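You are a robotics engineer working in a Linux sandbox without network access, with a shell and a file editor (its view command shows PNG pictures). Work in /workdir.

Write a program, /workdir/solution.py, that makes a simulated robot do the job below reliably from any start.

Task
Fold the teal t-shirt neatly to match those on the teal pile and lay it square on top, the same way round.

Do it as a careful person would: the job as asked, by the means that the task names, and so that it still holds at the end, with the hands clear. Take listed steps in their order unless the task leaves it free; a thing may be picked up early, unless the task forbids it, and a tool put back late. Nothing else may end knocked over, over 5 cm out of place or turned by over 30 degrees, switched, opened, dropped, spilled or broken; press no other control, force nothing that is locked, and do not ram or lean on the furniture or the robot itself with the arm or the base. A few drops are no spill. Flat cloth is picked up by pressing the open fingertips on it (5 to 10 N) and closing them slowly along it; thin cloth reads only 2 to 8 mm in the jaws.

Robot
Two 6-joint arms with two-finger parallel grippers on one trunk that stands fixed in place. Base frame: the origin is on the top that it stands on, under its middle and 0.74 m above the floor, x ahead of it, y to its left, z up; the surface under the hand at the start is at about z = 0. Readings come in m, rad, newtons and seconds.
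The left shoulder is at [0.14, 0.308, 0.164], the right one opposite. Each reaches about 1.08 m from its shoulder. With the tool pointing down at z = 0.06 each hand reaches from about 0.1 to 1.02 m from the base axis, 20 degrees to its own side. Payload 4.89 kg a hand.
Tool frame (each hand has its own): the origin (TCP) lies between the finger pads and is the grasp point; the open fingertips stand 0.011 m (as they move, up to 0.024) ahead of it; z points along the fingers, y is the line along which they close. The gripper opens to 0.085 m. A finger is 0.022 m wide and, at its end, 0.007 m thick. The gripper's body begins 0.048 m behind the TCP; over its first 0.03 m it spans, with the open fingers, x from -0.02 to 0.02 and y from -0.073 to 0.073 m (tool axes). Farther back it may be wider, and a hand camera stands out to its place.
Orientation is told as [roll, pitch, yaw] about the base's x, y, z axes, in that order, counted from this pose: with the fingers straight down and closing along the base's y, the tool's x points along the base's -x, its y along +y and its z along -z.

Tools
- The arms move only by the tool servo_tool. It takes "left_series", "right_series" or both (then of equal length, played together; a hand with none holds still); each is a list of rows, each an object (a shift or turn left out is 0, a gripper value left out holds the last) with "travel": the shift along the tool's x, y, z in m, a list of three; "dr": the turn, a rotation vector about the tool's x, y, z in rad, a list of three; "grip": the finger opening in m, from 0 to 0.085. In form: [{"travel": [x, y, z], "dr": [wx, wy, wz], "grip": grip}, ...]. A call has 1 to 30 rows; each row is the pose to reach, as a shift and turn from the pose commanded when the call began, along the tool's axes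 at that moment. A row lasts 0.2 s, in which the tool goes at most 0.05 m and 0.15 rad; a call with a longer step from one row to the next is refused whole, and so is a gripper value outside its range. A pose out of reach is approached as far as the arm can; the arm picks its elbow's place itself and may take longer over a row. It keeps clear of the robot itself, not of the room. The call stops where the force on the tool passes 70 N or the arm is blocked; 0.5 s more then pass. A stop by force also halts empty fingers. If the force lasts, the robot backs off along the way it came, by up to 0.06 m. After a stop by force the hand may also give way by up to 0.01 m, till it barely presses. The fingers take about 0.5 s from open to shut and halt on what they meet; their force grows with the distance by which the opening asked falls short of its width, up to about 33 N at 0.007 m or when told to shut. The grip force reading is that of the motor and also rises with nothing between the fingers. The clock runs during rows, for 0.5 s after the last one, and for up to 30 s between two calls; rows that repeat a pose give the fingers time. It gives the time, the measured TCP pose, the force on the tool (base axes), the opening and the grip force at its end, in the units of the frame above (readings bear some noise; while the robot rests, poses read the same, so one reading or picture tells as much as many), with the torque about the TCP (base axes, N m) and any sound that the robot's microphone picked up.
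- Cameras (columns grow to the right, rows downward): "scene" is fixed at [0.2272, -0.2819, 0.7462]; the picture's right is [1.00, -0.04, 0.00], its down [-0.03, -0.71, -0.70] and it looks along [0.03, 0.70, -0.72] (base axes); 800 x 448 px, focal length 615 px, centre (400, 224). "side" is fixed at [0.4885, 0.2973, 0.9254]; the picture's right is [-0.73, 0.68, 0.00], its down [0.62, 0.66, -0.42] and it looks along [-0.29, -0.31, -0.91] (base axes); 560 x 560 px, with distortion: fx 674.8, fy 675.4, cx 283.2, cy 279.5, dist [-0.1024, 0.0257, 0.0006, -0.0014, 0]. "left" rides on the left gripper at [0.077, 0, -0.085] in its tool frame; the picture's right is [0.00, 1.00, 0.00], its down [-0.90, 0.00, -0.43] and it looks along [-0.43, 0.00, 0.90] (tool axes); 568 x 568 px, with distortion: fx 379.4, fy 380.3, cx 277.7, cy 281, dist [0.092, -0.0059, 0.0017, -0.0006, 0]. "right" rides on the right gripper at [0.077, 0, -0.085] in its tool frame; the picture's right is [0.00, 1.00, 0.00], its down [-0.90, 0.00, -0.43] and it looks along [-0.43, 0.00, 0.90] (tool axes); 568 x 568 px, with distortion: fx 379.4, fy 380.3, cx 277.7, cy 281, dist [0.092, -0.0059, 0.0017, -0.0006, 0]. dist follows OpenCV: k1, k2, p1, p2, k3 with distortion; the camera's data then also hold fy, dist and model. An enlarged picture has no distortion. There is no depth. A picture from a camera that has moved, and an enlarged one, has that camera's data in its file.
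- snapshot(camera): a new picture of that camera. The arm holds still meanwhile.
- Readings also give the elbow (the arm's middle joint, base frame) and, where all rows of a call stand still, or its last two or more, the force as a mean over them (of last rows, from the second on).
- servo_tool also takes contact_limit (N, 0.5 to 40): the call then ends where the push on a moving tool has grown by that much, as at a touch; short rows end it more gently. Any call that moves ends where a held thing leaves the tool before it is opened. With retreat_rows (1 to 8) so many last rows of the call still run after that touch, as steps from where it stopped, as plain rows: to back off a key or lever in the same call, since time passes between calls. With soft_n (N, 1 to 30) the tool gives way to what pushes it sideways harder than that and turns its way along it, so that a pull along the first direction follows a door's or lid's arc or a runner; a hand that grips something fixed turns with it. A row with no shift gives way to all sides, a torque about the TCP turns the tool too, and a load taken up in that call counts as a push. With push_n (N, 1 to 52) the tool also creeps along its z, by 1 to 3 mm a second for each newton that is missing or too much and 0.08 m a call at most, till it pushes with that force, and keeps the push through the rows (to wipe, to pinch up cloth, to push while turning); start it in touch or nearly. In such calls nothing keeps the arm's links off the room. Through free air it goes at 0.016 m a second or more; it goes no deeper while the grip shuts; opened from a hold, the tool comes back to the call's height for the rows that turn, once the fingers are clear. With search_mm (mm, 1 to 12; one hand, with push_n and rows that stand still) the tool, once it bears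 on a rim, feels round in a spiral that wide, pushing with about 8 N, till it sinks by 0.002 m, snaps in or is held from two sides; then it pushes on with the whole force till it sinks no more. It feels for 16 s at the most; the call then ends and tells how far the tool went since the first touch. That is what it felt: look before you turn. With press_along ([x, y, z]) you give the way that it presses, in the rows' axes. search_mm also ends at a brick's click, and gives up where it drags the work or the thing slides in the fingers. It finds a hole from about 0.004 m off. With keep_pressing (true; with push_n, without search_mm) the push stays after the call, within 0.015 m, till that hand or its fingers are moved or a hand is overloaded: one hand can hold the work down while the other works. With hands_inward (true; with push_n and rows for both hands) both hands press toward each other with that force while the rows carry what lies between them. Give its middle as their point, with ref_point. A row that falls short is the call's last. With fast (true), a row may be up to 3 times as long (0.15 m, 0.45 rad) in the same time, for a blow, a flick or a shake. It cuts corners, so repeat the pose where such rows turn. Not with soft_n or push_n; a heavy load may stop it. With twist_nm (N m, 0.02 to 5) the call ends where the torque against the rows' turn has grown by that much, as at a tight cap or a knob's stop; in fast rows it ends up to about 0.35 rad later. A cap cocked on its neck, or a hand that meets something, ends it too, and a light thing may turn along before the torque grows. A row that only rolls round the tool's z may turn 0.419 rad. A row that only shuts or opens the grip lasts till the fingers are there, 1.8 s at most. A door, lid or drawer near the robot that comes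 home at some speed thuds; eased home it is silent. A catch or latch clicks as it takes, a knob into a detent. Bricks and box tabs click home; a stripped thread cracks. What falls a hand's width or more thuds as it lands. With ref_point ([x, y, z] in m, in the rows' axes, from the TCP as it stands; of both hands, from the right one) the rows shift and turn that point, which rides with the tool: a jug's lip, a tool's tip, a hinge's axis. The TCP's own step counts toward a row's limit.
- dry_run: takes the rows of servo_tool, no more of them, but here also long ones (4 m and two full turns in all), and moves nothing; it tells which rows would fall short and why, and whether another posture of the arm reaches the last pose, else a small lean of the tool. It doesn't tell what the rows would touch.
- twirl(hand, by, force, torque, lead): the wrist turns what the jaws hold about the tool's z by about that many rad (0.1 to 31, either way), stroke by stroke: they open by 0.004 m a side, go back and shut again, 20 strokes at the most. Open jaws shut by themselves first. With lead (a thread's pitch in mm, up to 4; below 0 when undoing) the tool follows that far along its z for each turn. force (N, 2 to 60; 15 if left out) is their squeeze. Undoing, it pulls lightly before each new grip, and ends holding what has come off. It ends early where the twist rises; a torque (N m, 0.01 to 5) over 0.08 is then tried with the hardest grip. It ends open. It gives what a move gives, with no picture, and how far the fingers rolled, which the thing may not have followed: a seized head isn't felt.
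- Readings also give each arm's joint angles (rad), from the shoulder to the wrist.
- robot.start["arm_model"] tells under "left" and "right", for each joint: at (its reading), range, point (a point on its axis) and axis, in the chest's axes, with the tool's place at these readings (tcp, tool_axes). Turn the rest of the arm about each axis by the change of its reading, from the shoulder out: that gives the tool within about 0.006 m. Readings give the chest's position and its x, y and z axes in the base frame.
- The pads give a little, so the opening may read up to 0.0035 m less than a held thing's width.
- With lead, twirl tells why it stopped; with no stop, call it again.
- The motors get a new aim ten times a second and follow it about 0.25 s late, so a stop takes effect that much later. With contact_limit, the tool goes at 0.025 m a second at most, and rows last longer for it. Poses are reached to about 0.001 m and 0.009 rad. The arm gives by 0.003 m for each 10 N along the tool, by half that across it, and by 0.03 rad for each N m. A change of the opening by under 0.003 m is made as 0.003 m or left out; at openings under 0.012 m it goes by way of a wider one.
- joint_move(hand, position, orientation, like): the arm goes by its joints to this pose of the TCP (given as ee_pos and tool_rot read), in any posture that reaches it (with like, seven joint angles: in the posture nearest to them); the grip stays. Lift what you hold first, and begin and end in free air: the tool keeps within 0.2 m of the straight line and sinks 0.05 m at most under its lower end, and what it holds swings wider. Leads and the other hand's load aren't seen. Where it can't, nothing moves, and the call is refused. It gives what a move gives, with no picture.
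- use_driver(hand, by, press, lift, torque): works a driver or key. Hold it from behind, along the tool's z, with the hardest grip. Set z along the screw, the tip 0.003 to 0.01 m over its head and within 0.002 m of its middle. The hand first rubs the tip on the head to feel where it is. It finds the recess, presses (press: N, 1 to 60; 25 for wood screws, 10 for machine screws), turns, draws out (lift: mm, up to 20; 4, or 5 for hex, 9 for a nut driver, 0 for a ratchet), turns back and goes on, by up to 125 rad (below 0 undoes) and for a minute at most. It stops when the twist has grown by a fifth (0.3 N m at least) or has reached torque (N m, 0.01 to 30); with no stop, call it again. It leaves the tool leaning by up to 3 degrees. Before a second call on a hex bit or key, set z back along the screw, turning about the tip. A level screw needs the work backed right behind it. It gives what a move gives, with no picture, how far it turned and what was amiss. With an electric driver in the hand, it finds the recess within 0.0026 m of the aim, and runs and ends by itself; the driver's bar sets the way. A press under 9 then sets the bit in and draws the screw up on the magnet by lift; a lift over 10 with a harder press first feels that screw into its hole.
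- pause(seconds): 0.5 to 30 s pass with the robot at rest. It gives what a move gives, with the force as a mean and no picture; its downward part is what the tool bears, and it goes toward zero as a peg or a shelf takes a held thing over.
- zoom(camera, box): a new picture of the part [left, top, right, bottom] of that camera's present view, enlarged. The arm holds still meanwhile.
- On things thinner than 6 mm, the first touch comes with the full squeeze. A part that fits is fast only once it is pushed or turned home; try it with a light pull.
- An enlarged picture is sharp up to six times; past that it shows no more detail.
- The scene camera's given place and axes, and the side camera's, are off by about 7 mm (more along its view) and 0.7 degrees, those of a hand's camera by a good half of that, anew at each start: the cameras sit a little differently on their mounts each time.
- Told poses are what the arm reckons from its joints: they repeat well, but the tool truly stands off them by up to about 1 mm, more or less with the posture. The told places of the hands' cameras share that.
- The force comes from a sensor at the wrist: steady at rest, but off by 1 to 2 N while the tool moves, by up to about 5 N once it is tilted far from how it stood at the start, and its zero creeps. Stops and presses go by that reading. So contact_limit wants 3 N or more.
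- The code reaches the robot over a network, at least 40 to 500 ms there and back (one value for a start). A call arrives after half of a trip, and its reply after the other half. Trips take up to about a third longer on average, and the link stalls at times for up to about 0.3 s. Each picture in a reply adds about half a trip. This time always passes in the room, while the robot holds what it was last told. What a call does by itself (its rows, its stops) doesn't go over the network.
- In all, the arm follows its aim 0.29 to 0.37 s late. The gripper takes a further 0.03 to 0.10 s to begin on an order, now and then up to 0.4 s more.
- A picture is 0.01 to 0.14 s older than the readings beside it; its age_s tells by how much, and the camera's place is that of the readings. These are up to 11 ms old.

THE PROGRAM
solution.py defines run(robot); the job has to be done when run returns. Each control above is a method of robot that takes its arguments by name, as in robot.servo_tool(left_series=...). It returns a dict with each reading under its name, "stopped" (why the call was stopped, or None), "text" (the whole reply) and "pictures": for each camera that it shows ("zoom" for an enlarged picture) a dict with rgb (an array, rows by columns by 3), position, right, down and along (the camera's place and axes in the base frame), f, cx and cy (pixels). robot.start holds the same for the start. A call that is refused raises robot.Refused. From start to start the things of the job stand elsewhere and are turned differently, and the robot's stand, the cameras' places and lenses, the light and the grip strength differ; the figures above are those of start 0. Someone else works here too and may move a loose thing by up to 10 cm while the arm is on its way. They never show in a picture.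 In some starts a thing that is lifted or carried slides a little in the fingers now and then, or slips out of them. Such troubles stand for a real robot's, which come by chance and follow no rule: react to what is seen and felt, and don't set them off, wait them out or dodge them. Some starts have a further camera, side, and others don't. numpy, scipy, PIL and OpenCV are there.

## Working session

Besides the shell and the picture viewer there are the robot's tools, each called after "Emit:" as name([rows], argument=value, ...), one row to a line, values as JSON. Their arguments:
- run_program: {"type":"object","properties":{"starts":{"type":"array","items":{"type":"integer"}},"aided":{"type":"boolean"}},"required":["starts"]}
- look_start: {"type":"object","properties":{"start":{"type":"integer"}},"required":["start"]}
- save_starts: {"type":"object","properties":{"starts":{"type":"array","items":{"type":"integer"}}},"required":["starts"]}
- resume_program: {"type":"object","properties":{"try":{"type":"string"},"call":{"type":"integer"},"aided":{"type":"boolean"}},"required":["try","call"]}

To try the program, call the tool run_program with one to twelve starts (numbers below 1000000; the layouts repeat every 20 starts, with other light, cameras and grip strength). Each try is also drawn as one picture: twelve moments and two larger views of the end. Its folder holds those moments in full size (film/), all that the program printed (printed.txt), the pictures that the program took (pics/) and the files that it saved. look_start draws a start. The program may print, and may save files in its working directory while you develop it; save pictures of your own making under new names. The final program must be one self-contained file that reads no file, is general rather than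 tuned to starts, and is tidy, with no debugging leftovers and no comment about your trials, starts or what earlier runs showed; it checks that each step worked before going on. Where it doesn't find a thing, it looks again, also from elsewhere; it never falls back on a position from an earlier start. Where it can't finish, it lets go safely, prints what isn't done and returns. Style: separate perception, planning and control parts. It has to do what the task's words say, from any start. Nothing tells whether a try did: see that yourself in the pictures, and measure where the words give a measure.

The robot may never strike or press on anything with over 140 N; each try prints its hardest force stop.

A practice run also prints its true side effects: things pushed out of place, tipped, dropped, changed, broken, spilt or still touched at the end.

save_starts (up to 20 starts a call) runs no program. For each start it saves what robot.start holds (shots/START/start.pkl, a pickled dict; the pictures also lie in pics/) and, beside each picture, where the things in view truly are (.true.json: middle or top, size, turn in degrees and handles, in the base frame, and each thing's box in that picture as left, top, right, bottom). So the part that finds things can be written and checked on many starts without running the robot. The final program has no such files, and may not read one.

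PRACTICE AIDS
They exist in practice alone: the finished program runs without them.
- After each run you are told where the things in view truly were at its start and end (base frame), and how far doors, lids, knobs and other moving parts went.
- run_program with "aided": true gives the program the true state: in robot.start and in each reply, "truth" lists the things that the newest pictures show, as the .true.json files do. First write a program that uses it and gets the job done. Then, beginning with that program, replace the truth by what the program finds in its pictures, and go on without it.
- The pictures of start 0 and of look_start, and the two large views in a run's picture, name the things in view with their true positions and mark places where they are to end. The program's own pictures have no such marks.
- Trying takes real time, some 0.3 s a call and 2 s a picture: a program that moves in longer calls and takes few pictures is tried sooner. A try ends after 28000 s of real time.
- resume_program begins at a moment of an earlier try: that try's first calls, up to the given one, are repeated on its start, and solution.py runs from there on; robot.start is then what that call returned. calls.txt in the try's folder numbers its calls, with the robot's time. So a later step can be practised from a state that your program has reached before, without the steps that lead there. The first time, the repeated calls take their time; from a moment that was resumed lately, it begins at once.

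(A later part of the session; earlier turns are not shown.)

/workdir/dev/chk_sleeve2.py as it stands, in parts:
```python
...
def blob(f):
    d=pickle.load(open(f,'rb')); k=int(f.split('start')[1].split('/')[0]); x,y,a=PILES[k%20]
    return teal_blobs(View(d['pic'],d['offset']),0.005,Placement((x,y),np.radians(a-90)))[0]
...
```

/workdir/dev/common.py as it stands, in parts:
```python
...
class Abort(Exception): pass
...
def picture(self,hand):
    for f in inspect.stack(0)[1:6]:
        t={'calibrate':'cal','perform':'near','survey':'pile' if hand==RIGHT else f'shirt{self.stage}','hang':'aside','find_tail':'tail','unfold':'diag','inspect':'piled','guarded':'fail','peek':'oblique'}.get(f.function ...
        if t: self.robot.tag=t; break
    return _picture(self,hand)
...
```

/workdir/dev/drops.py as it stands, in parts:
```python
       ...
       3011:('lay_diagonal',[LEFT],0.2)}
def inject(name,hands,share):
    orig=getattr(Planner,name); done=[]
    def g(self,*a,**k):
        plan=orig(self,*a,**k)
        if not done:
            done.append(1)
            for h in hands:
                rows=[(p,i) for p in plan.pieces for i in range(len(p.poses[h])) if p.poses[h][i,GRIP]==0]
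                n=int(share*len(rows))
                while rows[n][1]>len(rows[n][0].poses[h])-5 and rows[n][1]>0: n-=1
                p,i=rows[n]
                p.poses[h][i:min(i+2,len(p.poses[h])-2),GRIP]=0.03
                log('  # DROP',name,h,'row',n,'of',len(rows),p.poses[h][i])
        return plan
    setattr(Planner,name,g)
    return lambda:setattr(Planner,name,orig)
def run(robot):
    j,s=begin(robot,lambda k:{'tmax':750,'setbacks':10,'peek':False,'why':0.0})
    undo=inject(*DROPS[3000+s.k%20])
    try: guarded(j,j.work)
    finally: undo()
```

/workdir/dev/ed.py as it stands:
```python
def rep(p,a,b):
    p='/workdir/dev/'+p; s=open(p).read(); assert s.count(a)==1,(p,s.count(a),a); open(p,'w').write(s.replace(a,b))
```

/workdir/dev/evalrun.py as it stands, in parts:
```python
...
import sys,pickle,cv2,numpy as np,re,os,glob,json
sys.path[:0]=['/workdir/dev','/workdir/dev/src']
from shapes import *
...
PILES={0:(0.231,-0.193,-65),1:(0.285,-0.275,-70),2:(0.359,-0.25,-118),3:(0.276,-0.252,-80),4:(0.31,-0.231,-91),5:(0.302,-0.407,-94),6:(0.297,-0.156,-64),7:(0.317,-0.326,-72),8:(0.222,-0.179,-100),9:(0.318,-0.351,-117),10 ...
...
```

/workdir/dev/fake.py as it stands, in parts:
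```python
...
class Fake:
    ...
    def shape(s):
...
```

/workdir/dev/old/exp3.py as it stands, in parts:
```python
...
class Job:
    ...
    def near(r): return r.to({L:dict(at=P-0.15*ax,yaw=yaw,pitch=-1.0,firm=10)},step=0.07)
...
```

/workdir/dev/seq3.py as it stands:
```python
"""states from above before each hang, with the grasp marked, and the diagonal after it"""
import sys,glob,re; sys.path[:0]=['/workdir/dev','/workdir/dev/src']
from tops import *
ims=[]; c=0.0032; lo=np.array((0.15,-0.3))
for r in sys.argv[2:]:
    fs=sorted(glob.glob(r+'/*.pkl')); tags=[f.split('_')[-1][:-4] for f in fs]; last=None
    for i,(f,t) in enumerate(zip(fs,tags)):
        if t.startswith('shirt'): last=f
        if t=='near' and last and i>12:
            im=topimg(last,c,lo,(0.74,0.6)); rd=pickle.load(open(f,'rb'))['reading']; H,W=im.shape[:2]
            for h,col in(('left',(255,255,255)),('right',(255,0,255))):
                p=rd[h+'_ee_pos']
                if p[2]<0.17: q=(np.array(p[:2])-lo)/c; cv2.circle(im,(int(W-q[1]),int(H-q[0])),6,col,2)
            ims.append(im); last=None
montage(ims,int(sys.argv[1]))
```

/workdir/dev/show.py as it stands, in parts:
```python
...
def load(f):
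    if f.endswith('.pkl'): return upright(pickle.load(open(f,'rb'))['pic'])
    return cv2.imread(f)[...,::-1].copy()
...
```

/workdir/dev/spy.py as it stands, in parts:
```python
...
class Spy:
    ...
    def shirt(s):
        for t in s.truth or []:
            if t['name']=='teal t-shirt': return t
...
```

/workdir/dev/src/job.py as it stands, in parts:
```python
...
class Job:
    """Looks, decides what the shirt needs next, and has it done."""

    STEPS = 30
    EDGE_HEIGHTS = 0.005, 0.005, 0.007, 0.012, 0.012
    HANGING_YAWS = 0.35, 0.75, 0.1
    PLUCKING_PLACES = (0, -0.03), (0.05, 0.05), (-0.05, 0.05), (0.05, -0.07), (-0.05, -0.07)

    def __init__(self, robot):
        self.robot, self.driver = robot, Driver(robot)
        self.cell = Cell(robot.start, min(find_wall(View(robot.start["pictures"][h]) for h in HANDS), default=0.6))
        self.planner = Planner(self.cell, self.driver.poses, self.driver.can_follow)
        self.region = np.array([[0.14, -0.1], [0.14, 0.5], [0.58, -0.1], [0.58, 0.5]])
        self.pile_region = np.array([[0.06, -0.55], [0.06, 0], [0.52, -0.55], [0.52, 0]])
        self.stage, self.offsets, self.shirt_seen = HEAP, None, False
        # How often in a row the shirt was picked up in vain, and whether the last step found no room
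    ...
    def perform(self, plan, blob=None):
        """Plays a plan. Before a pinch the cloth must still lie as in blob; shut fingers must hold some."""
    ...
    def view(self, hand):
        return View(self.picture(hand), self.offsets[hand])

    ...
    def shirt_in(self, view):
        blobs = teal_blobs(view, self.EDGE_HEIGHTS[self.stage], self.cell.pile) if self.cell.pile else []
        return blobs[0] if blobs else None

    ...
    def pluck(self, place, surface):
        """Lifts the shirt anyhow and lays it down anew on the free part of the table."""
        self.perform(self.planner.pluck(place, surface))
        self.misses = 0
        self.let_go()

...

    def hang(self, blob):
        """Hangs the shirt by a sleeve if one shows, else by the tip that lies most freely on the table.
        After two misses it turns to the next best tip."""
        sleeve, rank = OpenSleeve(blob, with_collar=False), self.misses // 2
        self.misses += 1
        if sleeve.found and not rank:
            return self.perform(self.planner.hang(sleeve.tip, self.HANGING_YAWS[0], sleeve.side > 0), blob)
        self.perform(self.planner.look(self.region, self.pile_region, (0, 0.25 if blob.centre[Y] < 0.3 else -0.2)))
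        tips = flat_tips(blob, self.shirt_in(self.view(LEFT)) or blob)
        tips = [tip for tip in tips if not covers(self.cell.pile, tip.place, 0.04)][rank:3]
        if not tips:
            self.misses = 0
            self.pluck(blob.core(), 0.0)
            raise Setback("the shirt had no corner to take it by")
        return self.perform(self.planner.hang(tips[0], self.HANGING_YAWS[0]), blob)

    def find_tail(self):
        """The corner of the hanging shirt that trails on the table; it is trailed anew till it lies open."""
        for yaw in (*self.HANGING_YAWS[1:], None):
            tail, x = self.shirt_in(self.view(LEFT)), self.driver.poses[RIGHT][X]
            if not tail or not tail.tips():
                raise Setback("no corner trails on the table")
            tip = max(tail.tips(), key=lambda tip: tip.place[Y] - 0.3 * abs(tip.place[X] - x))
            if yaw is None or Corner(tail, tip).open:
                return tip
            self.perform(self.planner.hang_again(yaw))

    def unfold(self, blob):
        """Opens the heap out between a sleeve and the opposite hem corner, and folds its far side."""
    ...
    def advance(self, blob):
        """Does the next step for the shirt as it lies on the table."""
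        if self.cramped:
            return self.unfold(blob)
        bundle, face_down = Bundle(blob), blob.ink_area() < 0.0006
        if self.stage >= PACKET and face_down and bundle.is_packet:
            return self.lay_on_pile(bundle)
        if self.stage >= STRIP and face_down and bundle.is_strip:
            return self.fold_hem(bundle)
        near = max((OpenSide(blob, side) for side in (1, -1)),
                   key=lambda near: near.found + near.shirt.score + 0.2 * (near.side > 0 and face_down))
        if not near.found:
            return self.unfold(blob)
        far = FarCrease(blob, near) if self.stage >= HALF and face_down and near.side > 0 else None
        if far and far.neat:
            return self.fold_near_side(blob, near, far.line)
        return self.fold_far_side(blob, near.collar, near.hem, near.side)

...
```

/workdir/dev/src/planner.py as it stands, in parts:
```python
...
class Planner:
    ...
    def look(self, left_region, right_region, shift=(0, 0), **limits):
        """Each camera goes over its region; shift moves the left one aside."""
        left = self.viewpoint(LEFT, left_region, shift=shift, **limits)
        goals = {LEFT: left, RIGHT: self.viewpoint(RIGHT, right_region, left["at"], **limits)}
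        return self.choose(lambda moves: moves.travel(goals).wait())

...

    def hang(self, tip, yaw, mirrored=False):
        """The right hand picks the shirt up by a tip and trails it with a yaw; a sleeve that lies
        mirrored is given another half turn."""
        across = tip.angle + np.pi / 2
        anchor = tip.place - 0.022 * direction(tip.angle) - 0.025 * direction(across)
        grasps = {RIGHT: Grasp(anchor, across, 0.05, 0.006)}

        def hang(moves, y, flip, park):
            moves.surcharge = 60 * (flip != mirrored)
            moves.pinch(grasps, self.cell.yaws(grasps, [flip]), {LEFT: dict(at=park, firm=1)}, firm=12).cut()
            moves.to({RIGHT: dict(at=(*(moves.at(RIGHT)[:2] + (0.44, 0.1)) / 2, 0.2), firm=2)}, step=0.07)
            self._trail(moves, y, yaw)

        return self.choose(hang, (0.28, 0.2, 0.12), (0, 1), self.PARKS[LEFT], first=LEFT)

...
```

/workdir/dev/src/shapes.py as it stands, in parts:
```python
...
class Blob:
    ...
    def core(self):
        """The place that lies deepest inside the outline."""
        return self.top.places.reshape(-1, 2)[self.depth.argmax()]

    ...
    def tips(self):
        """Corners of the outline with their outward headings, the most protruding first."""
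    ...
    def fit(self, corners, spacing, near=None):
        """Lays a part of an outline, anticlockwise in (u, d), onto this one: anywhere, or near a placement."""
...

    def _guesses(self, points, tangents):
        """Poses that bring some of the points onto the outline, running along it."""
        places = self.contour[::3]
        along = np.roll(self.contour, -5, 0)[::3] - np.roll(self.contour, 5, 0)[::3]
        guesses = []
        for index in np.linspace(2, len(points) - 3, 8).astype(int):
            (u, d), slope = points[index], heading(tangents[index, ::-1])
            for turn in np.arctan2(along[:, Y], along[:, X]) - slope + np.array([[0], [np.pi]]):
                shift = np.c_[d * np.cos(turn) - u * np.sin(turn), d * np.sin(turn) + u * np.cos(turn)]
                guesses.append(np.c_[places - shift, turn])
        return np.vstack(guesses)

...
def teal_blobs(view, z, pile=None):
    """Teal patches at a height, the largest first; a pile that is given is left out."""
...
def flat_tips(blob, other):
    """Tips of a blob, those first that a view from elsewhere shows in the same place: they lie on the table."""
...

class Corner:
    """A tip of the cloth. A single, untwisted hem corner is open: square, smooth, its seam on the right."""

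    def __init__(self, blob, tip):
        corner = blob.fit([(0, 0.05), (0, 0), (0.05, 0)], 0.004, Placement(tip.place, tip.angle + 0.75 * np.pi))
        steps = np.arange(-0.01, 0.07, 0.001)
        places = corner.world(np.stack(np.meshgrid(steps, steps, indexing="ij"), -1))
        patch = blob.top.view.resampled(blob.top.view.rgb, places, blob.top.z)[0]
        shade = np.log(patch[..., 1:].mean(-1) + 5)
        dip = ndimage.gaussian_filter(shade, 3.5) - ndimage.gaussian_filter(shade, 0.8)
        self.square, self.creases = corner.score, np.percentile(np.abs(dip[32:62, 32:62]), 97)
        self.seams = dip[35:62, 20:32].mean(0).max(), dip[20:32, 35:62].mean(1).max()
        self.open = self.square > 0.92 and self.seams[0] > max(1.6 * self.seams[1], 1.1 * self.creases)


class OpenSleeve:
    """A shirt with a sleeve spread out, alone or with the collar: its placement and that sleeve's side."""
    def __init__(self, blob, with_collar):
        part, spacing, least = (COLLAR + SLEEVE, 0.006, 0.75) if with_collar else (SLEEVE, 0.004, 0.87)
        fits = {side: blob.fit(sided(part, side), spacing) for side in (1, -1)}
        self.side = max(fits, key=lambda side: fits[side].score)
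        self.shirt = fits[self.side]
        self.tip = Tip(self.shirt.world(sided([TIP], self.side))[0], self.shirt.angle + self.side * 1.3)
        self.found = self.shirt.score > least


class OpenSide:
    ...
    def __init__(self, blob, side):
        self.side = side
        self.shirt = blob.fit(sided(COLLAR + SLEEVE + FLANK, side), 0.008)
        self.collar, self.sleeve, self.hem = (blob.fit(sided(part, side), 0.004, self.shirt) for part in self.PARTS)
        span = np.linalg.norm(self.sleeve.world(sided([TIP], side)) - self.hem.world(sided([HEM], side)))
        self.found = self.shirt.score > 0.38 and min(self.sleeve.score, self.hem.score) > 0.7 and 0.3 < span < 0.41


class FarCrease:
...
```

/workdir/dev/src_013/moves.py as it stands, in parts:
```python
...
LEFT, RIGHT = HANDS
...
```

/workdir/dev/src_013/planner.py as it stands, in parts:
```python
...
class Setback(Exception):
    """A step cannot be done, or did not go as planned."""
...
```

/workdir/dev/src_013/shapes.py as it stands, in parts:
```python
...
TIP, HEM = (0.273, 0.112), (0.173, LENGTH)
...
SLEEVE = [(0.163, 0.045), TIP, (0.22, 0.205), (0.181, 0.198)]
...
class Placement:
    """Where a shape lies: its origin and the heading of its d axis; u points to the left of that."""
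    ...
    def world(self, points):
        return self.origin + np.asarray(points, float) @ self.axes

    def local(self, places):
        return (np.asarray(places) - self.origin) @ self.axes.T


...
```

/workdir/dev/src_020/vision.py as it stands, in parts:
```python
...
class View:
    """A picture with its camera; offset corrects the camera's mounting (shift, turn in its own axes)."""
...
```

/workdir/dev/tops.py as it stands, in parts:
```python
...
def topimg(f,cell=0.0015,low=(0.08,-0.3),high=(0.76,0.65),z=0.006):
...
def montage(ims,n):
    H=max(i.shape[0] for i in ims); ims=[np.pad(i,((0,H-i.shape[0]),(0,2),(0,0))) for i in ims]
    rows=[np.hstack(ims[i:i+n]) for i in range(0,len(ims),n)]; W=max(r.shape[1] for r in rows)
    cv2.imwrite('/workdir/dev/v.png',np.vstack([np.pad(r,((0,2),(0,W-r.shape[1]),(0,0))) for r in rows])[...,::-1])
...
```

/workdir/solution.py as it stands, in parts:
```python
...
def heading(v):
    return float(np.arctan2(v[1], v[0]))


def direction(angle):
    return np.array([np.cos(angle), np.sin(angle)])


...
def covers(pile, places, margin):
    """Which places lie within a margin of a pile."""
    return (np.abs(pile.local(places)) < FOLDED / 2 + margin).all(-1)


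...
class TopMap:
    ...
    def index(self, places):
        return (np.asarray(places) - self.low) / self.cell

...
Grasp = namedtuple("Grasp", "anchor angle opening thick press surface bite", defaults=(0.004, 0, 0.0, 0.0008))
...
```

View /workdir/dev/v.png

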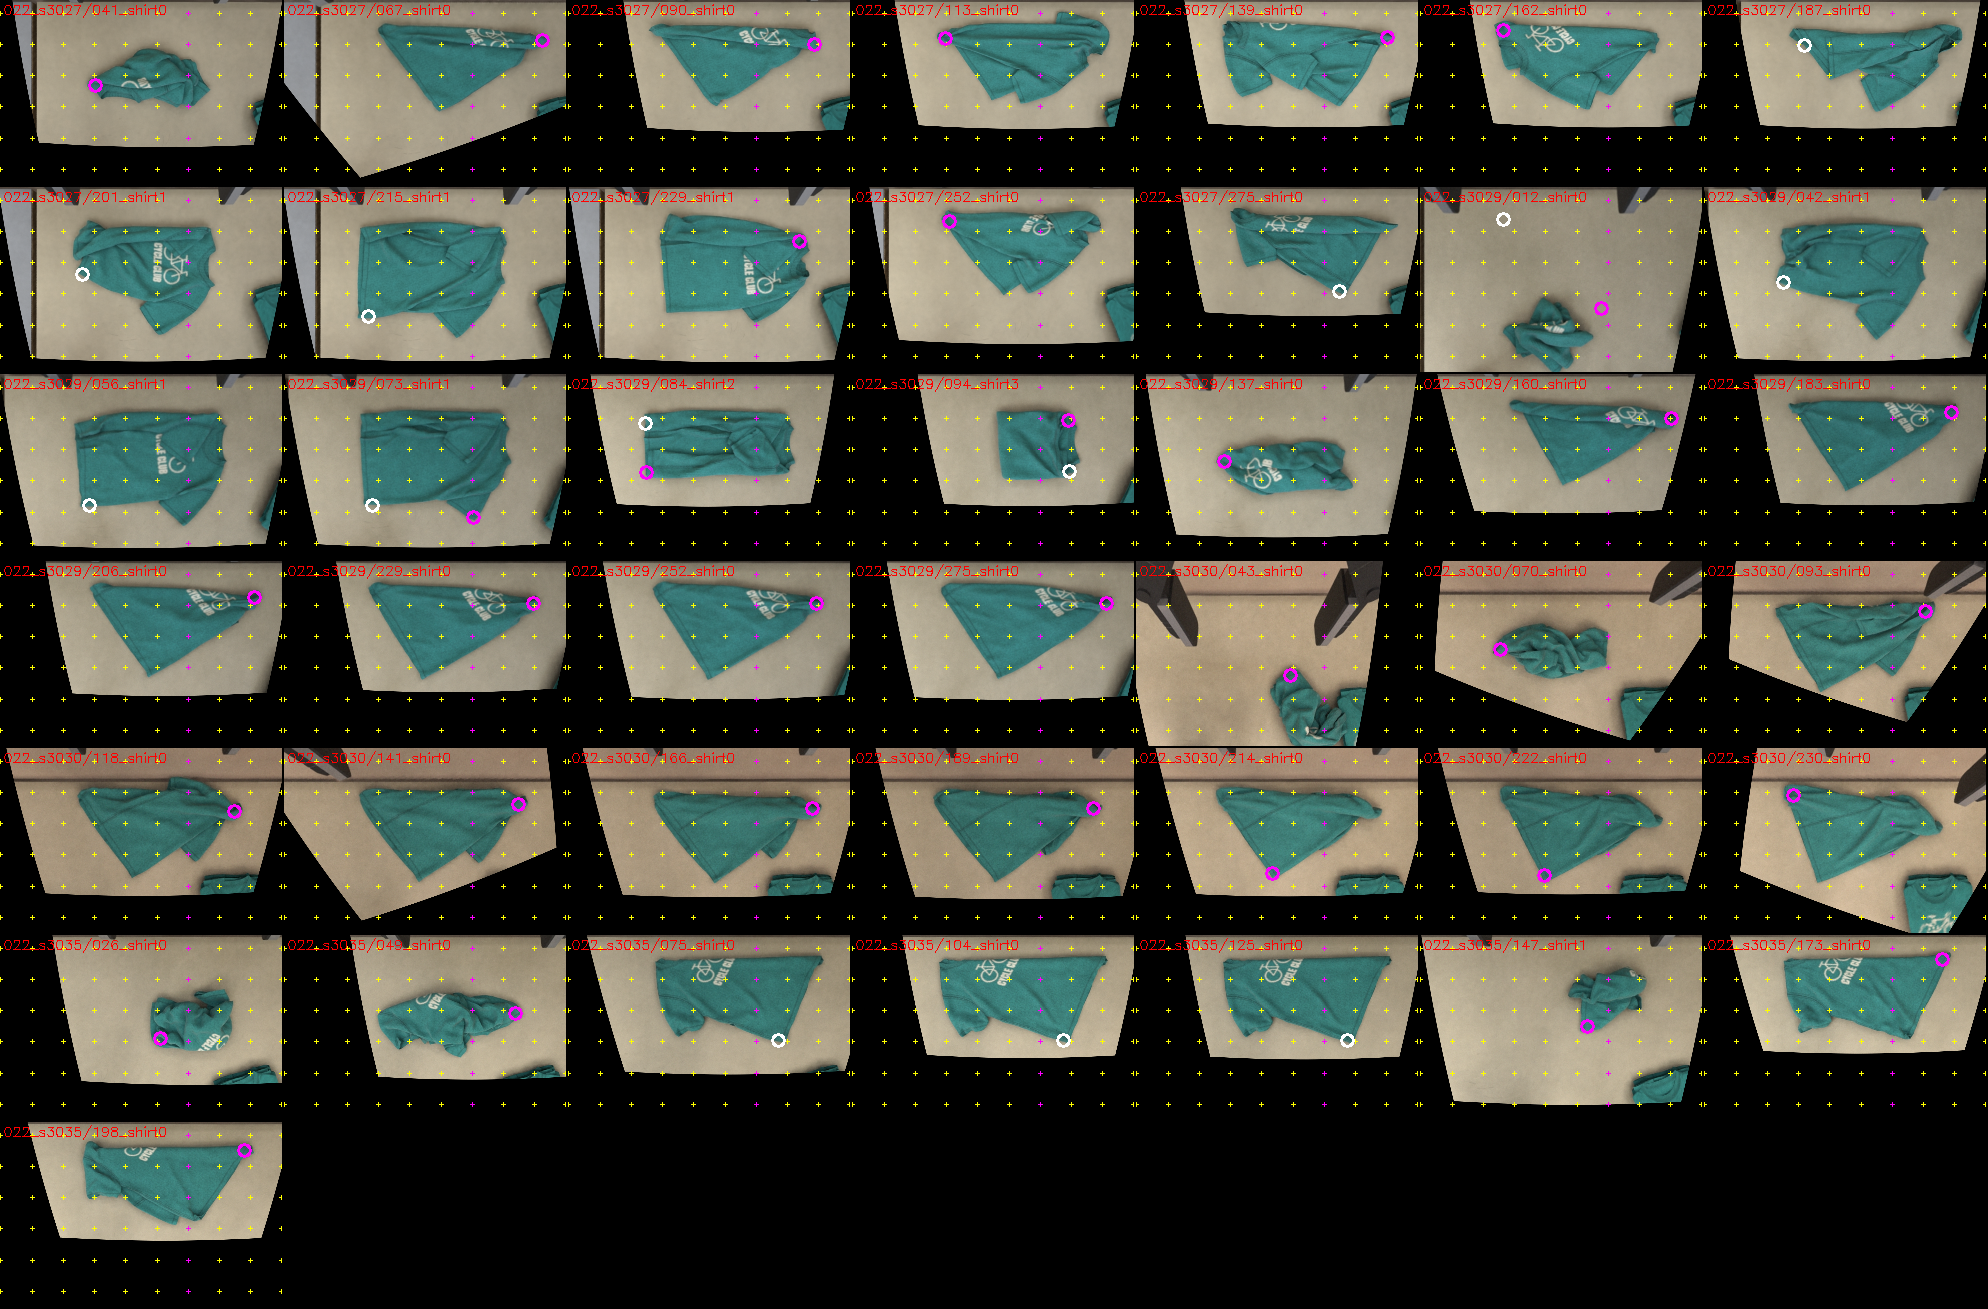

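```bash
cd /workdir; cat > dev/chk_tips3.py <<'EOF'
import sys,glob,pickle; sys.path[:0]=['/workdir/dev','/workdir/dev/src']
from tops import *
from shapes import *
from evalrun import PILES
ims=[]; c=0.0028; lo=np.array((0.2,-0.3))
for r in sys.argv[2:]:
    fs=sorted(glob.glob(r+'/*.pkl')); tags=[f.split('_')[-1][:-4] for f in fs]; last=None; k=int(r.split('start')[1]); x,y,a=PILES[k%20]
    for i,(f,t) in enumerate(zip(fs,tags)):
        if t=='shirt0': last=f
        if t=='near' and last:
            d=pickle.load(open(last,'rb')); B=teal_blobs(View(d['pic'],d['offset']),0.005,Placement((x,y),np.radians(a-90)))
            if B and B[0].area>0.06:
                b=B[0]; im=topimg(last,c,lo,(0.72,0.5)); H,W=im.shape[:2]
                for n,tip in enumerate(b.tips()):
                    p=b.fit([(0,0.16),(0,0),(0.16,0)],0.008,Placement(tip.place,tip.angle+0.75*np.pi))
                    q=(tip.place-lo)/c; q=(int(W-q[1]),int(H-q[0])); cv2.circle(im,q,3,(255,0,255),1); cv2.putText(im,'%d:%.0f'%(n,100*p.score),(q[0]-20,q[1]+16),0,0.42,(255,255,255) if p.score>0.8 else (255,255,0),1)
                cv2.putText(im,'%.2f'%OpenSleeve(b,False).shirt.score,(3,H-5),0,0.5,(255,255,0),1); ims.append(im)
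            last=None
montage(ims,int(sys.argv[1]))
EOF
python dev/chk_tips3.py 6 runs/022_start30{22,24,27,30,35,34}
```

```text
(no output)
```

View /workdir/dev/v.png

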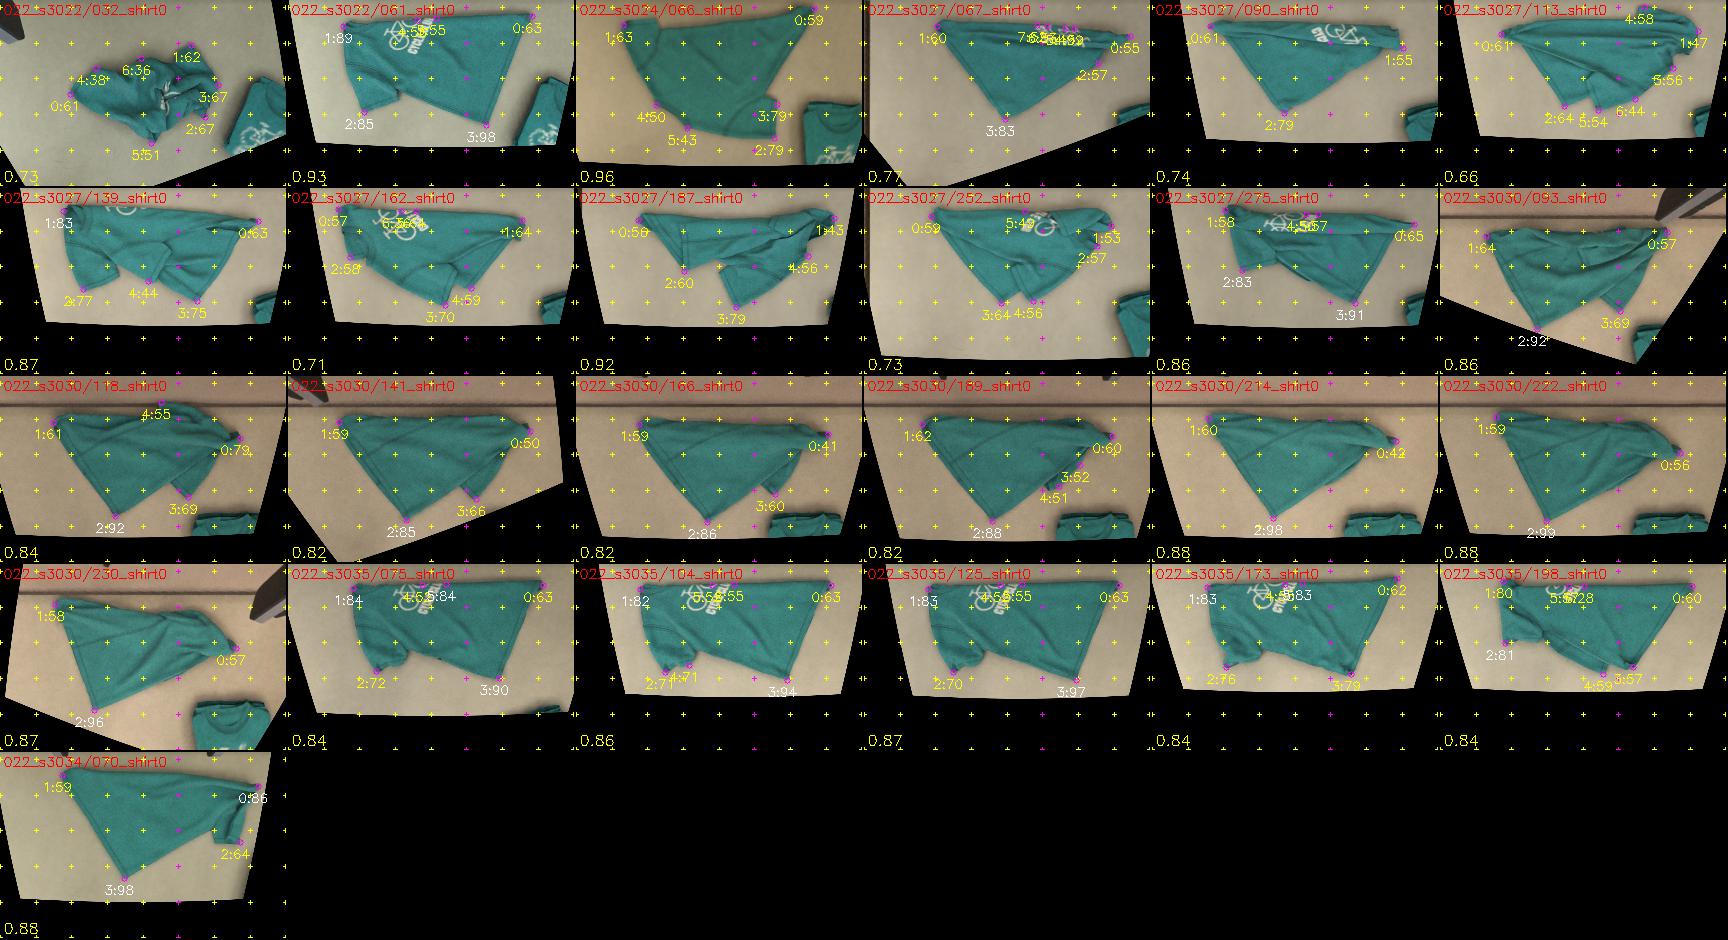

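```bash
cd /workdir/dev; cat > /tmp/e23.py <<'EOF'
import sys; sys.path.insert(0,'/workdir/dev')
from ed import rep
rep('src/shapes.py','''(SLEEVE, 0.004, 0.87)''','''(SLEEVE, 0.004, 0.9)''')
rep('src/shapes.py','''class Corner:''','''def loose_tips(blob):
    """Tips of a spread shirt that lie off its longest chord, along which it was stretched and doubled;
    those first that look least like a hem corner."""
    tips = blob.tips()
    if len(tips) < 3:
        return tips
    first, last = max(itertools.combinations(tips, 2), key=lambda ends: np.linalg.norm(ends[0].place - ends[1].place))
    chord = Placement(first.place, heading(last.place - first.place))
    loose = [tip for tip in tips if abs(chord.local(tip.place)[0]) > 0.11]
    return sorted(loose, key=lambda tip: blob.right_angle(tip, 0.16).score) + [first, last]


class Corner:''')
rep('src/shapes.py','''        corner = blob.fit([(0, 0.05), (0, 0), (0.05, 0)], 0.004, Placement(tip.place, tip.angle + 0.75 * np.pi))
''','''        corner = blob.right_angle(tip, 0.05)
''')
rep('src/shapes.py','''    def _guesses(self, points, tangents):''','''    def right_angle(self, tip, leg):
        """Lays a square corner onto a tip."""
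        return self.fit([(0, leg), (0, 0), (leg, 0)], 0.004, Placement(tip.place, tip.angle + 0.75 * np.pi))

    def _guesses(self, points, tangents):''')
rep('src/planner.py','''    def hang(self, tip, yaw, mirrored=False):
        """The right hand picks the shirt up by a tip and trails it with a yaw; a sleeve that lies
        mirrored is given another half turn."""
        across = tip.angle + np.pi / 2
        anchor = tip.place - 0.022 * direction(tip.angle) - 0.025 * direction(across)
        grasps = {RIGHT: Grasp(anchor, across, 0.05, 0.006)}
''','''    def hang(self, tip, yaw, flat, mirrored=False):
        """The right hand picks the shirt up by a tip, pressing on one that lies flat, and trails it with
        a yaw; a sleeve that lies mirrored is given another half turn."""
        across = tip.angle + np.pi / 2
        inset, thick, press = (0.027, 0.001, 8) if flat else (0.022, 0.006, 0)
        anchor = tip.place - inset * direction(tip.angle) - 0.025 * direction(across)
        grasps = {RIGHT: Grasp(anchor, across, 0.05, thick, press)}
''')
a=open('/workdir/dev/src/job.py').read()
i,j=a.index('    def hang(self, blob):'),a.index('    def find_tail(self):')
a=a[:i]+'''    def hanging_tips(self, blob):
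        """The tips to hang the shirt by, the best first."""
        if blob.area > self.SPREAD_AREA:
            tips = loose_tips(blob)
        else:
            aside = (0, 0.25 if blob.centre[Y] < 0.3 else -0.2)
            self.perform(self.planner.look(self.region, self.pile_region, aside))
            tips = flat_tips(blob, self.shirt_in(self.view(LEFT)) or blob)
        return [tip for tip in tips if not covers(self.cell.pile, tip.place, 0.04)][:3]

    def hang(self, blob):
        """Hangs the shirt by a sleeve if one shows, else by the most promising tip.
        After a miss it presses on that tip, and after another it turns to the next."""
        sleeve, (rank, again) = OpenSleeve(blob, with_collar=False), divmod(self.misses, 2)
        self.misses += 1
        if sleeve.found and not rank:
            return self.perform(self.planner.hang(sleeve.tip, self.HANGING_YAWS[0], True, sleeve.side > 0), blob)
        tips = self.hanging_tips(blob)[rank:]
        if not tips:
            self.misses = 0
            self.pluck(blob.core(), 0.0)
            raise Setback("the shirt had no corner to take it by")
        flat = again or blob.area > self.SPREAD_AREA
        return self.perform(self.planner.hang(tips[0], self.HANGING_YAWS[0], flat), blob)

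'''+a[j:]
open('/workdir/dev/src/job.py','w').write(a)
rep('src/job.py','''    HANGING_YAWS = 0.35, 0.75, 0.1
''','''    HANGING_YAWS = 0.35, 0.75, 0.1
    SPREAD_AREA = 0.07
''')
rep('src/job.py','''        if not near.found:
            return self.unfold(blob)
''','''        if not near.found or near.hem.world(HEM)[Y] < near.collar.world(TIP)[Y]:
            return self.unfold(blob)
''')
rep('src/job.py','''near.hem.world(HEM)[Y] < near.collar.world(TIP)[Y]''','''near.hem_to_the_right''')
rep('src/shapes.py','''and 0.3 < span < 0.41
''','''and 0.3 < span < 0.41
        self.hem_to_the_right = self.shirt.axes[1, Y] < 0
''')
rep('common.py',"""'hang':'aside'""","""'hanging_tips':'aside'""")
rep('drops.py','''    undo=inject(''','''    j.fold_near_side=done
    undo=inject(''')
rep('drops.py','''def run(robot):''','''def done(*a): raise Abort('back at a neat half')
def run(robot):''')
s=open('/workdir/dev/drops.py').read()
i,j=s.index('DROPS={'),s.index('def inject')
s=s[:i]+'''DROPS={3000:('fold_far_side',[LEFT,RIGHT],0.6),3001:('fold_far_side',[LEFT],0.5),3002:('take_tail',[RIGHT],0.85),3003:('fold_far_side',[RIGHT],0.6),
       3004:('fold_far_side',[RIGHT],0.45),3007:('fold_far_side',[LEFT],0.6),3009:('lay_diagonal',[LEFT,RIGHT],0.2),
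       3010:('fold_far_side',[LEFT,RIGHT],0.5),3015:('hang',[RIGHT],0.85),3016:('hang',[RIGHT],0.65)}
'''+s[j:]
s=s.replace("'tmax':750,'setbacks':10","'tmax':560,'setbacks':9")
open('/workdir/dev/drops.py','w').write(s)
EOF
python /tmp/e23.py; ./allfake.sh plain 0 10; cd /workdir; python - <<'EOF'
import sys,glob,pickle; sys.path[:0]=['/workdir/dev','/workdir/dev/src']
from shapes import *
from evalrun import PILES
for f in ['022_start3027/067','022_start3027/113','022_start3027/162','022_start3030/118','022_start3035/173','022_start3029/160']:
    d=pickle.load(open(f'runs/{f}_shirt0.pkl','rb')); k=int(f[9:13]); x,y,a=PILES[k%20]
    b=teal_blobs(View(d['pic'],d['offset']),0.005,Placement((x,y),np.radians(a-90)))[0]; print(f,round(b.area,3),[np.round(t.place,2).tolist() for t in loose_tips(b)])
EOF
printf "import sys\nsys.path.insert(0,'/workdir/dev')\nfrom drops import run\n" > /workdir/solution.py
```

```text
== 0 lay_on_pile:61/0.012 (0,(0.4,0.45),1,0.4) l-0.4..-0.4 r-0.1..-0.1 |  END stage 4 t 142.6 setbacks 0 
== 10 fold_hem:208/0.002 (0.8,0.2,-1,0,0) l0.1..-0.1 r-0.2..-0.6 |  END stage 4 t 143.6 setbacks 0 
why right 6-7/45 [0.37, 0.44, 0.14, -0.1, -0.4, 0.8, 0.04] room 0.061 slack 0.72 wall 0.212 pile 0.348(5) between 0.007 (6,2)
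022_start3027/067 0.079 [[0.39, 0.1], [0.62, -0.24], [0.65, 0.3]]
022_start3027/113 0.096 [[0.44, -0.05], [0.41, 0.06], [0.42, 0.15], [0.62, 0.33], [0.63, -0.22]]
022_start3027/162 0.089 [[0.53, 0.33], [0.44, -0.01], [0.39, 0.06], [0.66, 0.36], [0.63, -0.16]]
022_start3030/118 0.097 [[0.38, -0.03], [0.33, 0.18], [0.55, -0.17], [0.59, 0.35]]
022_start3035/173 0.102 [[0.66, 0.13], [0.41, -0.06], [0.65, 0.34], [0.67, 0.08], [0.68, -0.19], [0.43, 0.29]]
022_start3029/160 0.073 [[0.39, 0.14], [0.61, -0.22], [0.64, 0.31]]
```

```bash
cd /workdir/dev; python - <<'EOF'
from ed import rep
rep('src/shapes.py','''    """Tips of a spread shirt that lie off its longest chord, along which it was stretched and doubled;
    those first that look least like a hem corner."""''','''    """Tips of a shirt that lies stretched and doubled between its left and right ends: those first that
    are off that line and look least like a hem corner."""''')
rep('src/shapes.py','''    first, last = max(itertools.combinations(tips, 2), key=lambda ends: np.linalg.norm(ends[0].place - ends[1].place))
    chord = Placement(first.place, heading(last.place - first.place))
    loose = [tip for tip in tips if abs(chord.local(tip.place)[0]) > 0.11]
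    return sorted(loose, key=lambda tip: blob.right_angle(tip, 0.16).score) + [first, last]''','''    right, *between, left = sorted(tips, key=lambda tip: tip.place[Y])
    line = Placement(right.place, heading(left.place - right.place))
    loose = [tip for tip in between if abs(line.local(tip.place)[0]) > 0.11]
    return sorted(loose, key=lambda tip: blob.right_angle(tip, 0.16).score) + [left, right]''')
EOF
cd /workdir; python - <<'EOF'
import sys,glob,pickle; sys.path[:0]=['/workdir/dev','/workdir/dev/src']
from shapes import *
from evalrun import PILES
for f in ['022_start3027/067','022_start3027/113','022_start3027/162','022_start3030/118','022_start3035/173','022_start3029/160']:
    d=pickle.load(open(f'runs/{f}_shirt0.pkl','rb')); k=int(f[9:13]); x,y,a=PILES[k%20]
    b=teal_blobs(View(d['pic'],d['offset']),0.005,Placement((x,y),np.radians(a-90)))[0]; print(f,round(b.area,3),[np.round(t.place,2).tolist() for t in loose_tips(b)])
EOF
cat solution.py
```

```text
022_start3027/067 0.079 [[0.39, 0.1], [0.65, 0.3], [0.62, -0.24]]
022_start3027/113 0.096 [[0.44, -0.05], [0.41, 0.06], [0.42, 0.15], [0.62, 0.33], [0.63, -0.22]]
022_start3027/162 0.089 [[0.53, 0.33], [0.44, -0.01], [0.39, 0.06], [0.66, 0.36], [0.63, -0.16]]
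022_start3030/118 0.097 [[0.38, -0.03], [0.33, 0.18], [0.59, 0.35], [0.55, -0.17]]
022_start3035/173 0.102 [[0.43, 0.29], [0.41, -0.06], [0.65, 0.34], [0.68, -0.19]]
022_start3029/160 0.073 [[0.39, 0.14], [0.64, 0.31], [0.61, -0.22]]
import sys
sys.path.insert(0,'/workdir/dev')
from drops import run
```

Emit:
run_program(starts=[3040,3041,3042,3043,3044,3047,3049,3050,3055,3056])

```text
start 3040: the program ran to its end; ended at 298 s after 122 calls; force stops 0; side effects: none; picture: runs/023_start3040/film.png
truly, at the start (base frame, m): teal t-shirt middle [0.268, 0.213, 0.026], its own corners (two of the hem, then the upper outer ends) [[0.223, 0.173, 0.006], [0.233, 0.226, 0.002], [0.288, 0.184, 0.001], [0.22, 0.351, 0.007]], the middle of its top edge [0.294, 0.262, 0.002], 20% lying open; folded teal t-shirt middle [0.231, -0.193, 0.031], turned -65.0 degrees; folded teal t-shirt middle [0.244, -0.195, 0.01], turned -68.0 degrees
truly, at the end (base frame, m): teal t-shirt middle [0.47, 0.122, 0.005], its own corners (two of the hem, then the upper outer ends) [[0.343, 0.354, 0.002], [0.533, 0.358, 0.006], [0.447, 0.016, 0.012], [0.241, 0.002, 0.005]], the middle of its top edge [0.508, -0.092, 0.002], 72% lying open; folded teal t-shirt middle [0.231, -0.193, 0.031], turned -65.0 degrees; folded teal t-shirt middle [0.244, -0.195, 0.01], turned -68.0 degrees
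Letting go and looking again: the left hand has no hold of the shirt
Letting go and looking again: the collar and a sleeve do not lie open
Letting go and looking again: the collar and a sleeve do not lie open
abort back at a neat half

start 3041: the program ran to its end; ended at 472 s after 189 calls; force stops 0; side effects: none; picture: runs/023_start3041/film.png
truly, at the start (base frame, m): teal t-shirt middle [0.298, 0.238, 0.026], its own corners (two of the hem, then the upper outer ends) [[0.24, 0.224, 0.006], [0.273, 0.266, 0.002], [0.302, 0.204, 0.001], [0.317, 0.383, 0.007]], the middle of its top edge [0.343, 0.27, 0.002], 21% lying open; folded teal t-shirt middle [0.285, -0.275, 0.031], turned -70.0 degrees
truly, at the end (base frame, m): teal t-shirt middle [0.483, 0.104, 0.005], its own corners (two of the hem, then the upper outer ends) [[0.344, 0.347, 0.002], [0.557, 0.336, 0.007], [0.458, -0.002, 0.014], [0.246, -0.018, 0.003]], the middle of its top edge [0.518, -0.113, 0.002], 75% lying open; folded teal t-shirt middle [0.285, -0.275, 0.031], turned -70.0 degrees; folded teal t-shirt middle [0.298, -0.274, 0.01], turned -72.0 degrees
Letting go and looking again: the left hand has no hold of the shirt
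Letting go and looking again: the collar and a sleeve do not lie open
Letting go and looking again: the collar and a sleeve do not lie open
Letting go and looking again: the sleeve is in the wrong hand
Letting go and looking again: the collar and a sleeve do not lie open
Letting go and looking again: the sleeve is in the wrong hand
abort back at a neat half

start 3042: the program ran to its end; ended at 304 s after 130 calls; force stops 0; side effects: none; picture: runs/023_start3042/film.png
truly, at the start (base frame, m): teal t-shirt middle [0.361, 0.224, 0.026], its own corners (two of the hem, then the upper outer ends) [[0.306, 0.203, 0.006], [0.334, 0.249, 0.002], [0.37, 0.19, 0.001], [0.365, 0.37, 0.007]], the middle of its top edge [0.403, 0.261, 0.002], 20% lying open; folded teal t-shirt middle [0.359, -0.25, 0.031], turned -118.0 degrees; folded teal t-shirt middle [0.364, -0.257, 0.01], turned -121.0 degrees
truly, at the end (base frame, m): teal t-shirt middle [0.481, 0.114, 0.005], its own corners (two of the hem, then the upper outer ends) [[0.331, 0.367, 0.01], [0.567, 0.353, 0.006], [0.471, 0.015, 0.013], [0.244, -0.009, 0.004]], the middle of its top edge [0.51, -0.107, 0.002], 79% lying open; folded teal t-shirt middle [0.359, -0.25, 0.031], turned -118.0 degrees; folded teal t-shirt middle [0.364, -0.257, 0.01], turned -121.0 degrees
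Letting go and looking again: the right hand has no hold of the shirt
Letting go and looking again: the collar and a sleeve do not lie open
abort back at a neat half

start 3043: the program ran to its end; ended at 264 s after 109 calls; force stops 0; side effects: none; picture: runs/023_start3043/film.png
truly, at the start (base frame, m): teal t-shirt middle [0.242, 0.289, 0.026], its own corners (two of the hem, then the upper outer ends) [[0.183, 0.288, 0.006], [0.225, 0.322, 0.002], [0.239, 0.254, 0.001], [0.295, 0.425, 0.007]], the middle of its top edge [0.294, 0.31, 0.002], 21% lying open; folded teal t-shirt middle [0.276, -0.252, 0.031], turned -80.0 degrees; folded teal t-shirt middle [0.29, -0.25, 0.01], turned -82.0 degrees
truly, at the end (base frame, m): teal t-shirt middle [0.424, 0.147, 0.005], its own corners (two of the hem, then the upper outer ends) [[0.277, 0.401, 0.005], [0.481, 0.364, 0.008], [0.416, 0.05, 0.013], [0.196, 0.03, 0.005]], the middle of its top edge [0.453, -0.071, 0.002], 76% lying open; folded teal t-shirt middle [0.276, -0.252, 0.031], turned -80.0 degrees; folded teal t-shirt middle [0.29, -0.25, 0.01], turned -82.0 degrees
Letting go and looking again: the right hand has no hold of the shirt
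Letting go and looking again: the sleeve is in the wrong hand
abort back at a neat half

start 3044: the program ran to its end; ended at 245 s after 108 calls; force stops 0; side effects: none; picture: runs/023_start3044/film.png
truly, at the start (base frame, m): teal t-shirt middle [0.344, 0.246, 0.026], its own corners (two of the hem, then the upper outer ends) [[0.284, 0.247, 0.006], [0.328, 0.279, 0.002], [0.34, 0.211, 0.001], [0.402, 0.38, 0.007]], the middle of its top edge [0.396, 0.265, 0.002], 20% lying open; folded teal t-shirt middle [0.31, -0.231, 0.031], turned -91.0 degrees; folded teal t-shirt middle [0.32, -0.241, 0.01], turned -94.0 degrees
truly, at the end (base frame, m): teal t-shirt middle [0.476, 0.143, 0.006], its own corners (two of the hem, then the upper outer ends) [[0.351, 0.393, 0.002], [0.55, 0.373, 0.013], [0.472, 0.041, 0.012], [0.254, 0.04, 0.003]], the middle of its top edge [0.496, -0.071, 0.005], 75% lying open; folded teal t-shirt middle [0.31, -0.231, 0.031], turned -91.0 degrees; folded teal t-shirt middle [0.32, -0.241, 0.01], turned -94.0 degrees
Letting go and looking again: the right hand has no hold of the shirt
Letting go and looking again: the sleeve is in the wrong hand
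abort back at a neat half

start 3047: the program ran to its end; ended at 450 s after 180 calls; force stops 0; side effects: none; picture: runs/023_start3047/film.png
truly, at the start (base frame, m): teal t-shirt middle [0.272, 0.033, 0.026], its own corners (two of the hem, then the upper outer ends) [[0.213, 0.025, 0.006], [0.25, 0.063, 0.002], [0.273, -0.002, 0.001], [0.307, 0.175, 0.007]], the middle of its top edge [0.32, 0.06, 0.002], 21% lying open; folded teal t-shirt middle [0.317, -0.326, 0.031], turned -72.0 degrees; folded teal t-shirt middle [0.33, -0.323, 0.01], turned -75.0 degrees
truly, at the end (base frame, m): teal t-shirt middle [0.479, 0.104, 0.005], its own corners (two of the hem, then the upper outer ends) [[0.328, 0.351, 0.002], [0.568, 0.332, 0.006], [0.456, -0.004, 0.012], [0.252, -0.018, 0.004]], the middle of its top edge [0.514, -0.114, 0.002], 78% lying open; folded teal t-shirt middle [0.317, -0.326, 0.031], turned -72.0 degrees; folded teal t-shirt middle [0.33, -0.323, 0.01], turned -75.0 degrees
Letting go and looking again: the left hand has no hold of the shirt
Letting go and looking again: the collar and a sleeve do not lie open
Letting go and looking again: stopped in row 4 (right hand): the held thing left the tool; the commanded pose is now the measured one
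Letting go and looking again: no corner trails on the table
abort back at a neat half

start 3049: the program ran to its end; ended at 181 s after 81 calls; force stops 0; side effects: none; picture: runs/023_start3049/film.png
truly, at the start (base frame, m): teal t-shirt middle [0.271, 0.184, 0.026], its own corners (two of the hem, then the upper outer ends) [[0.213, 0.169, 0.006], [0.245, 0.212, 0.002], [0.276, 0.15, 0.001], [0.289, 0.329, 0.007]], the middle of its top edge [0.315, 0.217, 0.002], 20% lying open
truly, at the end (base frame, m): teal t-shirt middle [0.478, 0.1, 0.006], its own corners (two of the hem, then the upper outer ends) [[0.35, 0.333, 0.002], [0.538, 0.336, 0.007], [0.465, -0.006, 0.011], [0.245, -0.009, 0.005]], the middle of its top edge [0.506, -0.109, 0.002], 73% lying open; folded teal t-shirt middle [0.318, -0.351, 0.031], turned -117.0 degrees; folded teal t-shirt middle [0.323, -0.358, 0.01], turned -120.0 degrees
Letting go and looking again: the left hand has no hold of the shirt
Letting go and looking again: the collar and a sleeve do not lie open
abort back at a neat half

start 3050: the program ran to its end; ended at 590 s after 266 calls; force stops 1, the hardest at 70 N; side effects: none; picture: runs/023_start3050/film.png
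truly, at the start (base frame, m): teal t-shirt middle [0.27, 0.218, 0.026], its own corners (two of the hem, then the upper outer ends) [[0.218, 0.188, 0.006], [0.238, 0.238, 0.002], [0.284, 0.186, 0.001], [0.249, 0.362, 0.007]], the middle of its top edge [0.304, 0.261, 0.002], 20% lying open
truly, at the end (base frame, m): teal t-shirt middle [0.448, 0.217, 0.006], its own corners (two of the hem, then the upper outer ends) [[0.408, 0.116, 0.006], [0.462, -0.022, 0.004], [0.186, 0.18, 0.005], [0.508, 0.45, 0.017]], the middle of its top edge [0.347, 0.396, 0.003], 70% lying open; folded teal t-shirt middle [0.216, -0.146, 0.031], turned -84.0 degrees; folded teal t-shirt middle [0.23, -0.149, 0.01], turned -87.0 degrees
Letting go and looking again: the left hand has no hold of the shirt
Letting go and looking again: the hands do not hold opposite corners
Letting go and looking again: the collar and a sleeve do not lie open
Letting go and looking again: stopped in row 1 (left hand): the force on the tool passed its limit at 70 N (the readings are from after the stop); the commanded pose is now the measured one
Letting go and looking again: the hands do not hold opposite corners
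Letting go and looking again: the collar and a sleeve do not lie open
Letting go and looking again: the collar and a sleeve do not lie open
Letting go and looking again: the collar and a sleeve do not lie open
abort out of time

start 3055: the program ran to its end; ended at 369 s after 151 calls; force stops 0; side effects: none; picture: runs/023_start3055/film.png
truly, at the start (base frame, m): teal t-shirt middle [0.361, 0.245, 0.026], its own corners (two of the hem, then the upper outer ends) [[0.312, 0.211, 0.006], [0.328, 0.263, 0.002], [0.378, 0.214, 0.001], [0.33, 0.388, 0.007]], the middle of its top edge [0.393, 0.291, 0.002], 20% lying open
truly, at the end (base frame, m): teal t-shirt middle [0.484, 0.108, 0.006], its own corners (two of the hem, then the upper outer ends) [[0.357, 0.353, 0.002], [0.59, 0.347, 0.011], [0.469, 0.01, 0.018], [0.269, 0.015, 0.001]], the middle of its top edge [0.512, -0.106, 0.002], 75% lying open; folded teal t-shirt middle [0.185, -0.202, 0.031], turned -68.0 degrees; folded teal t-shirt middle [0.198, -0.202, 0.01], turned -71.0 degrees
Letting go and looking again: the right hand has no hold of the shirt
Letting go and looking again: the collar and a sleeve do not lie open
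Letting go and looking again: the collar and a sleeve do not lie open
abort back at a neat half

start 3056: the program ran to its end; ended at 102 s after 57 calls; force stops 0; side effects: none; picture: runs/023_start3056/film.png
truly, at the start (base frame, m): teal t-shirt middle [0.247, 0.272, 0.026], its own corners (two of the hem, then the upper outer ends) [[0.188, 0.266, 0.006], [0.227, 0.303, 0.002], [0.247, 0.237, 0.001], [0.288, 0.412, 0.007]], the middle of its top edge [0.297, 0.297, 0.002], 20% lying open
truly, at the end (base frame, m): teal t-shirt middle [0.436, 0.14, 0.005], its own corners (two of the hem, then the upper outer ends) [[0.31, 0.379, 0.002], [0.494, 0.363, 0.006], [0.42, 0.046, 0.013], [0.201, 0.027, 0.004]], the middle of its top edge [0.459, -0.073, 0.002], 73% lying open; folded teal t-shirt middle [0.285, -0.274, 0.031], turned -64.0 degrees; folded teal t-shirt middle [0.298, -0.276, 0.01], turned -66.0 degrees
Letting go and looking again: the right hand has no hold of the shirt
abort back at a neat half
```

```bash
cd /workdir; cp dev/solution_020.py solution.py; python dev/seq3.py 7 runs/023_start30*
```

```text
(no output)
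```

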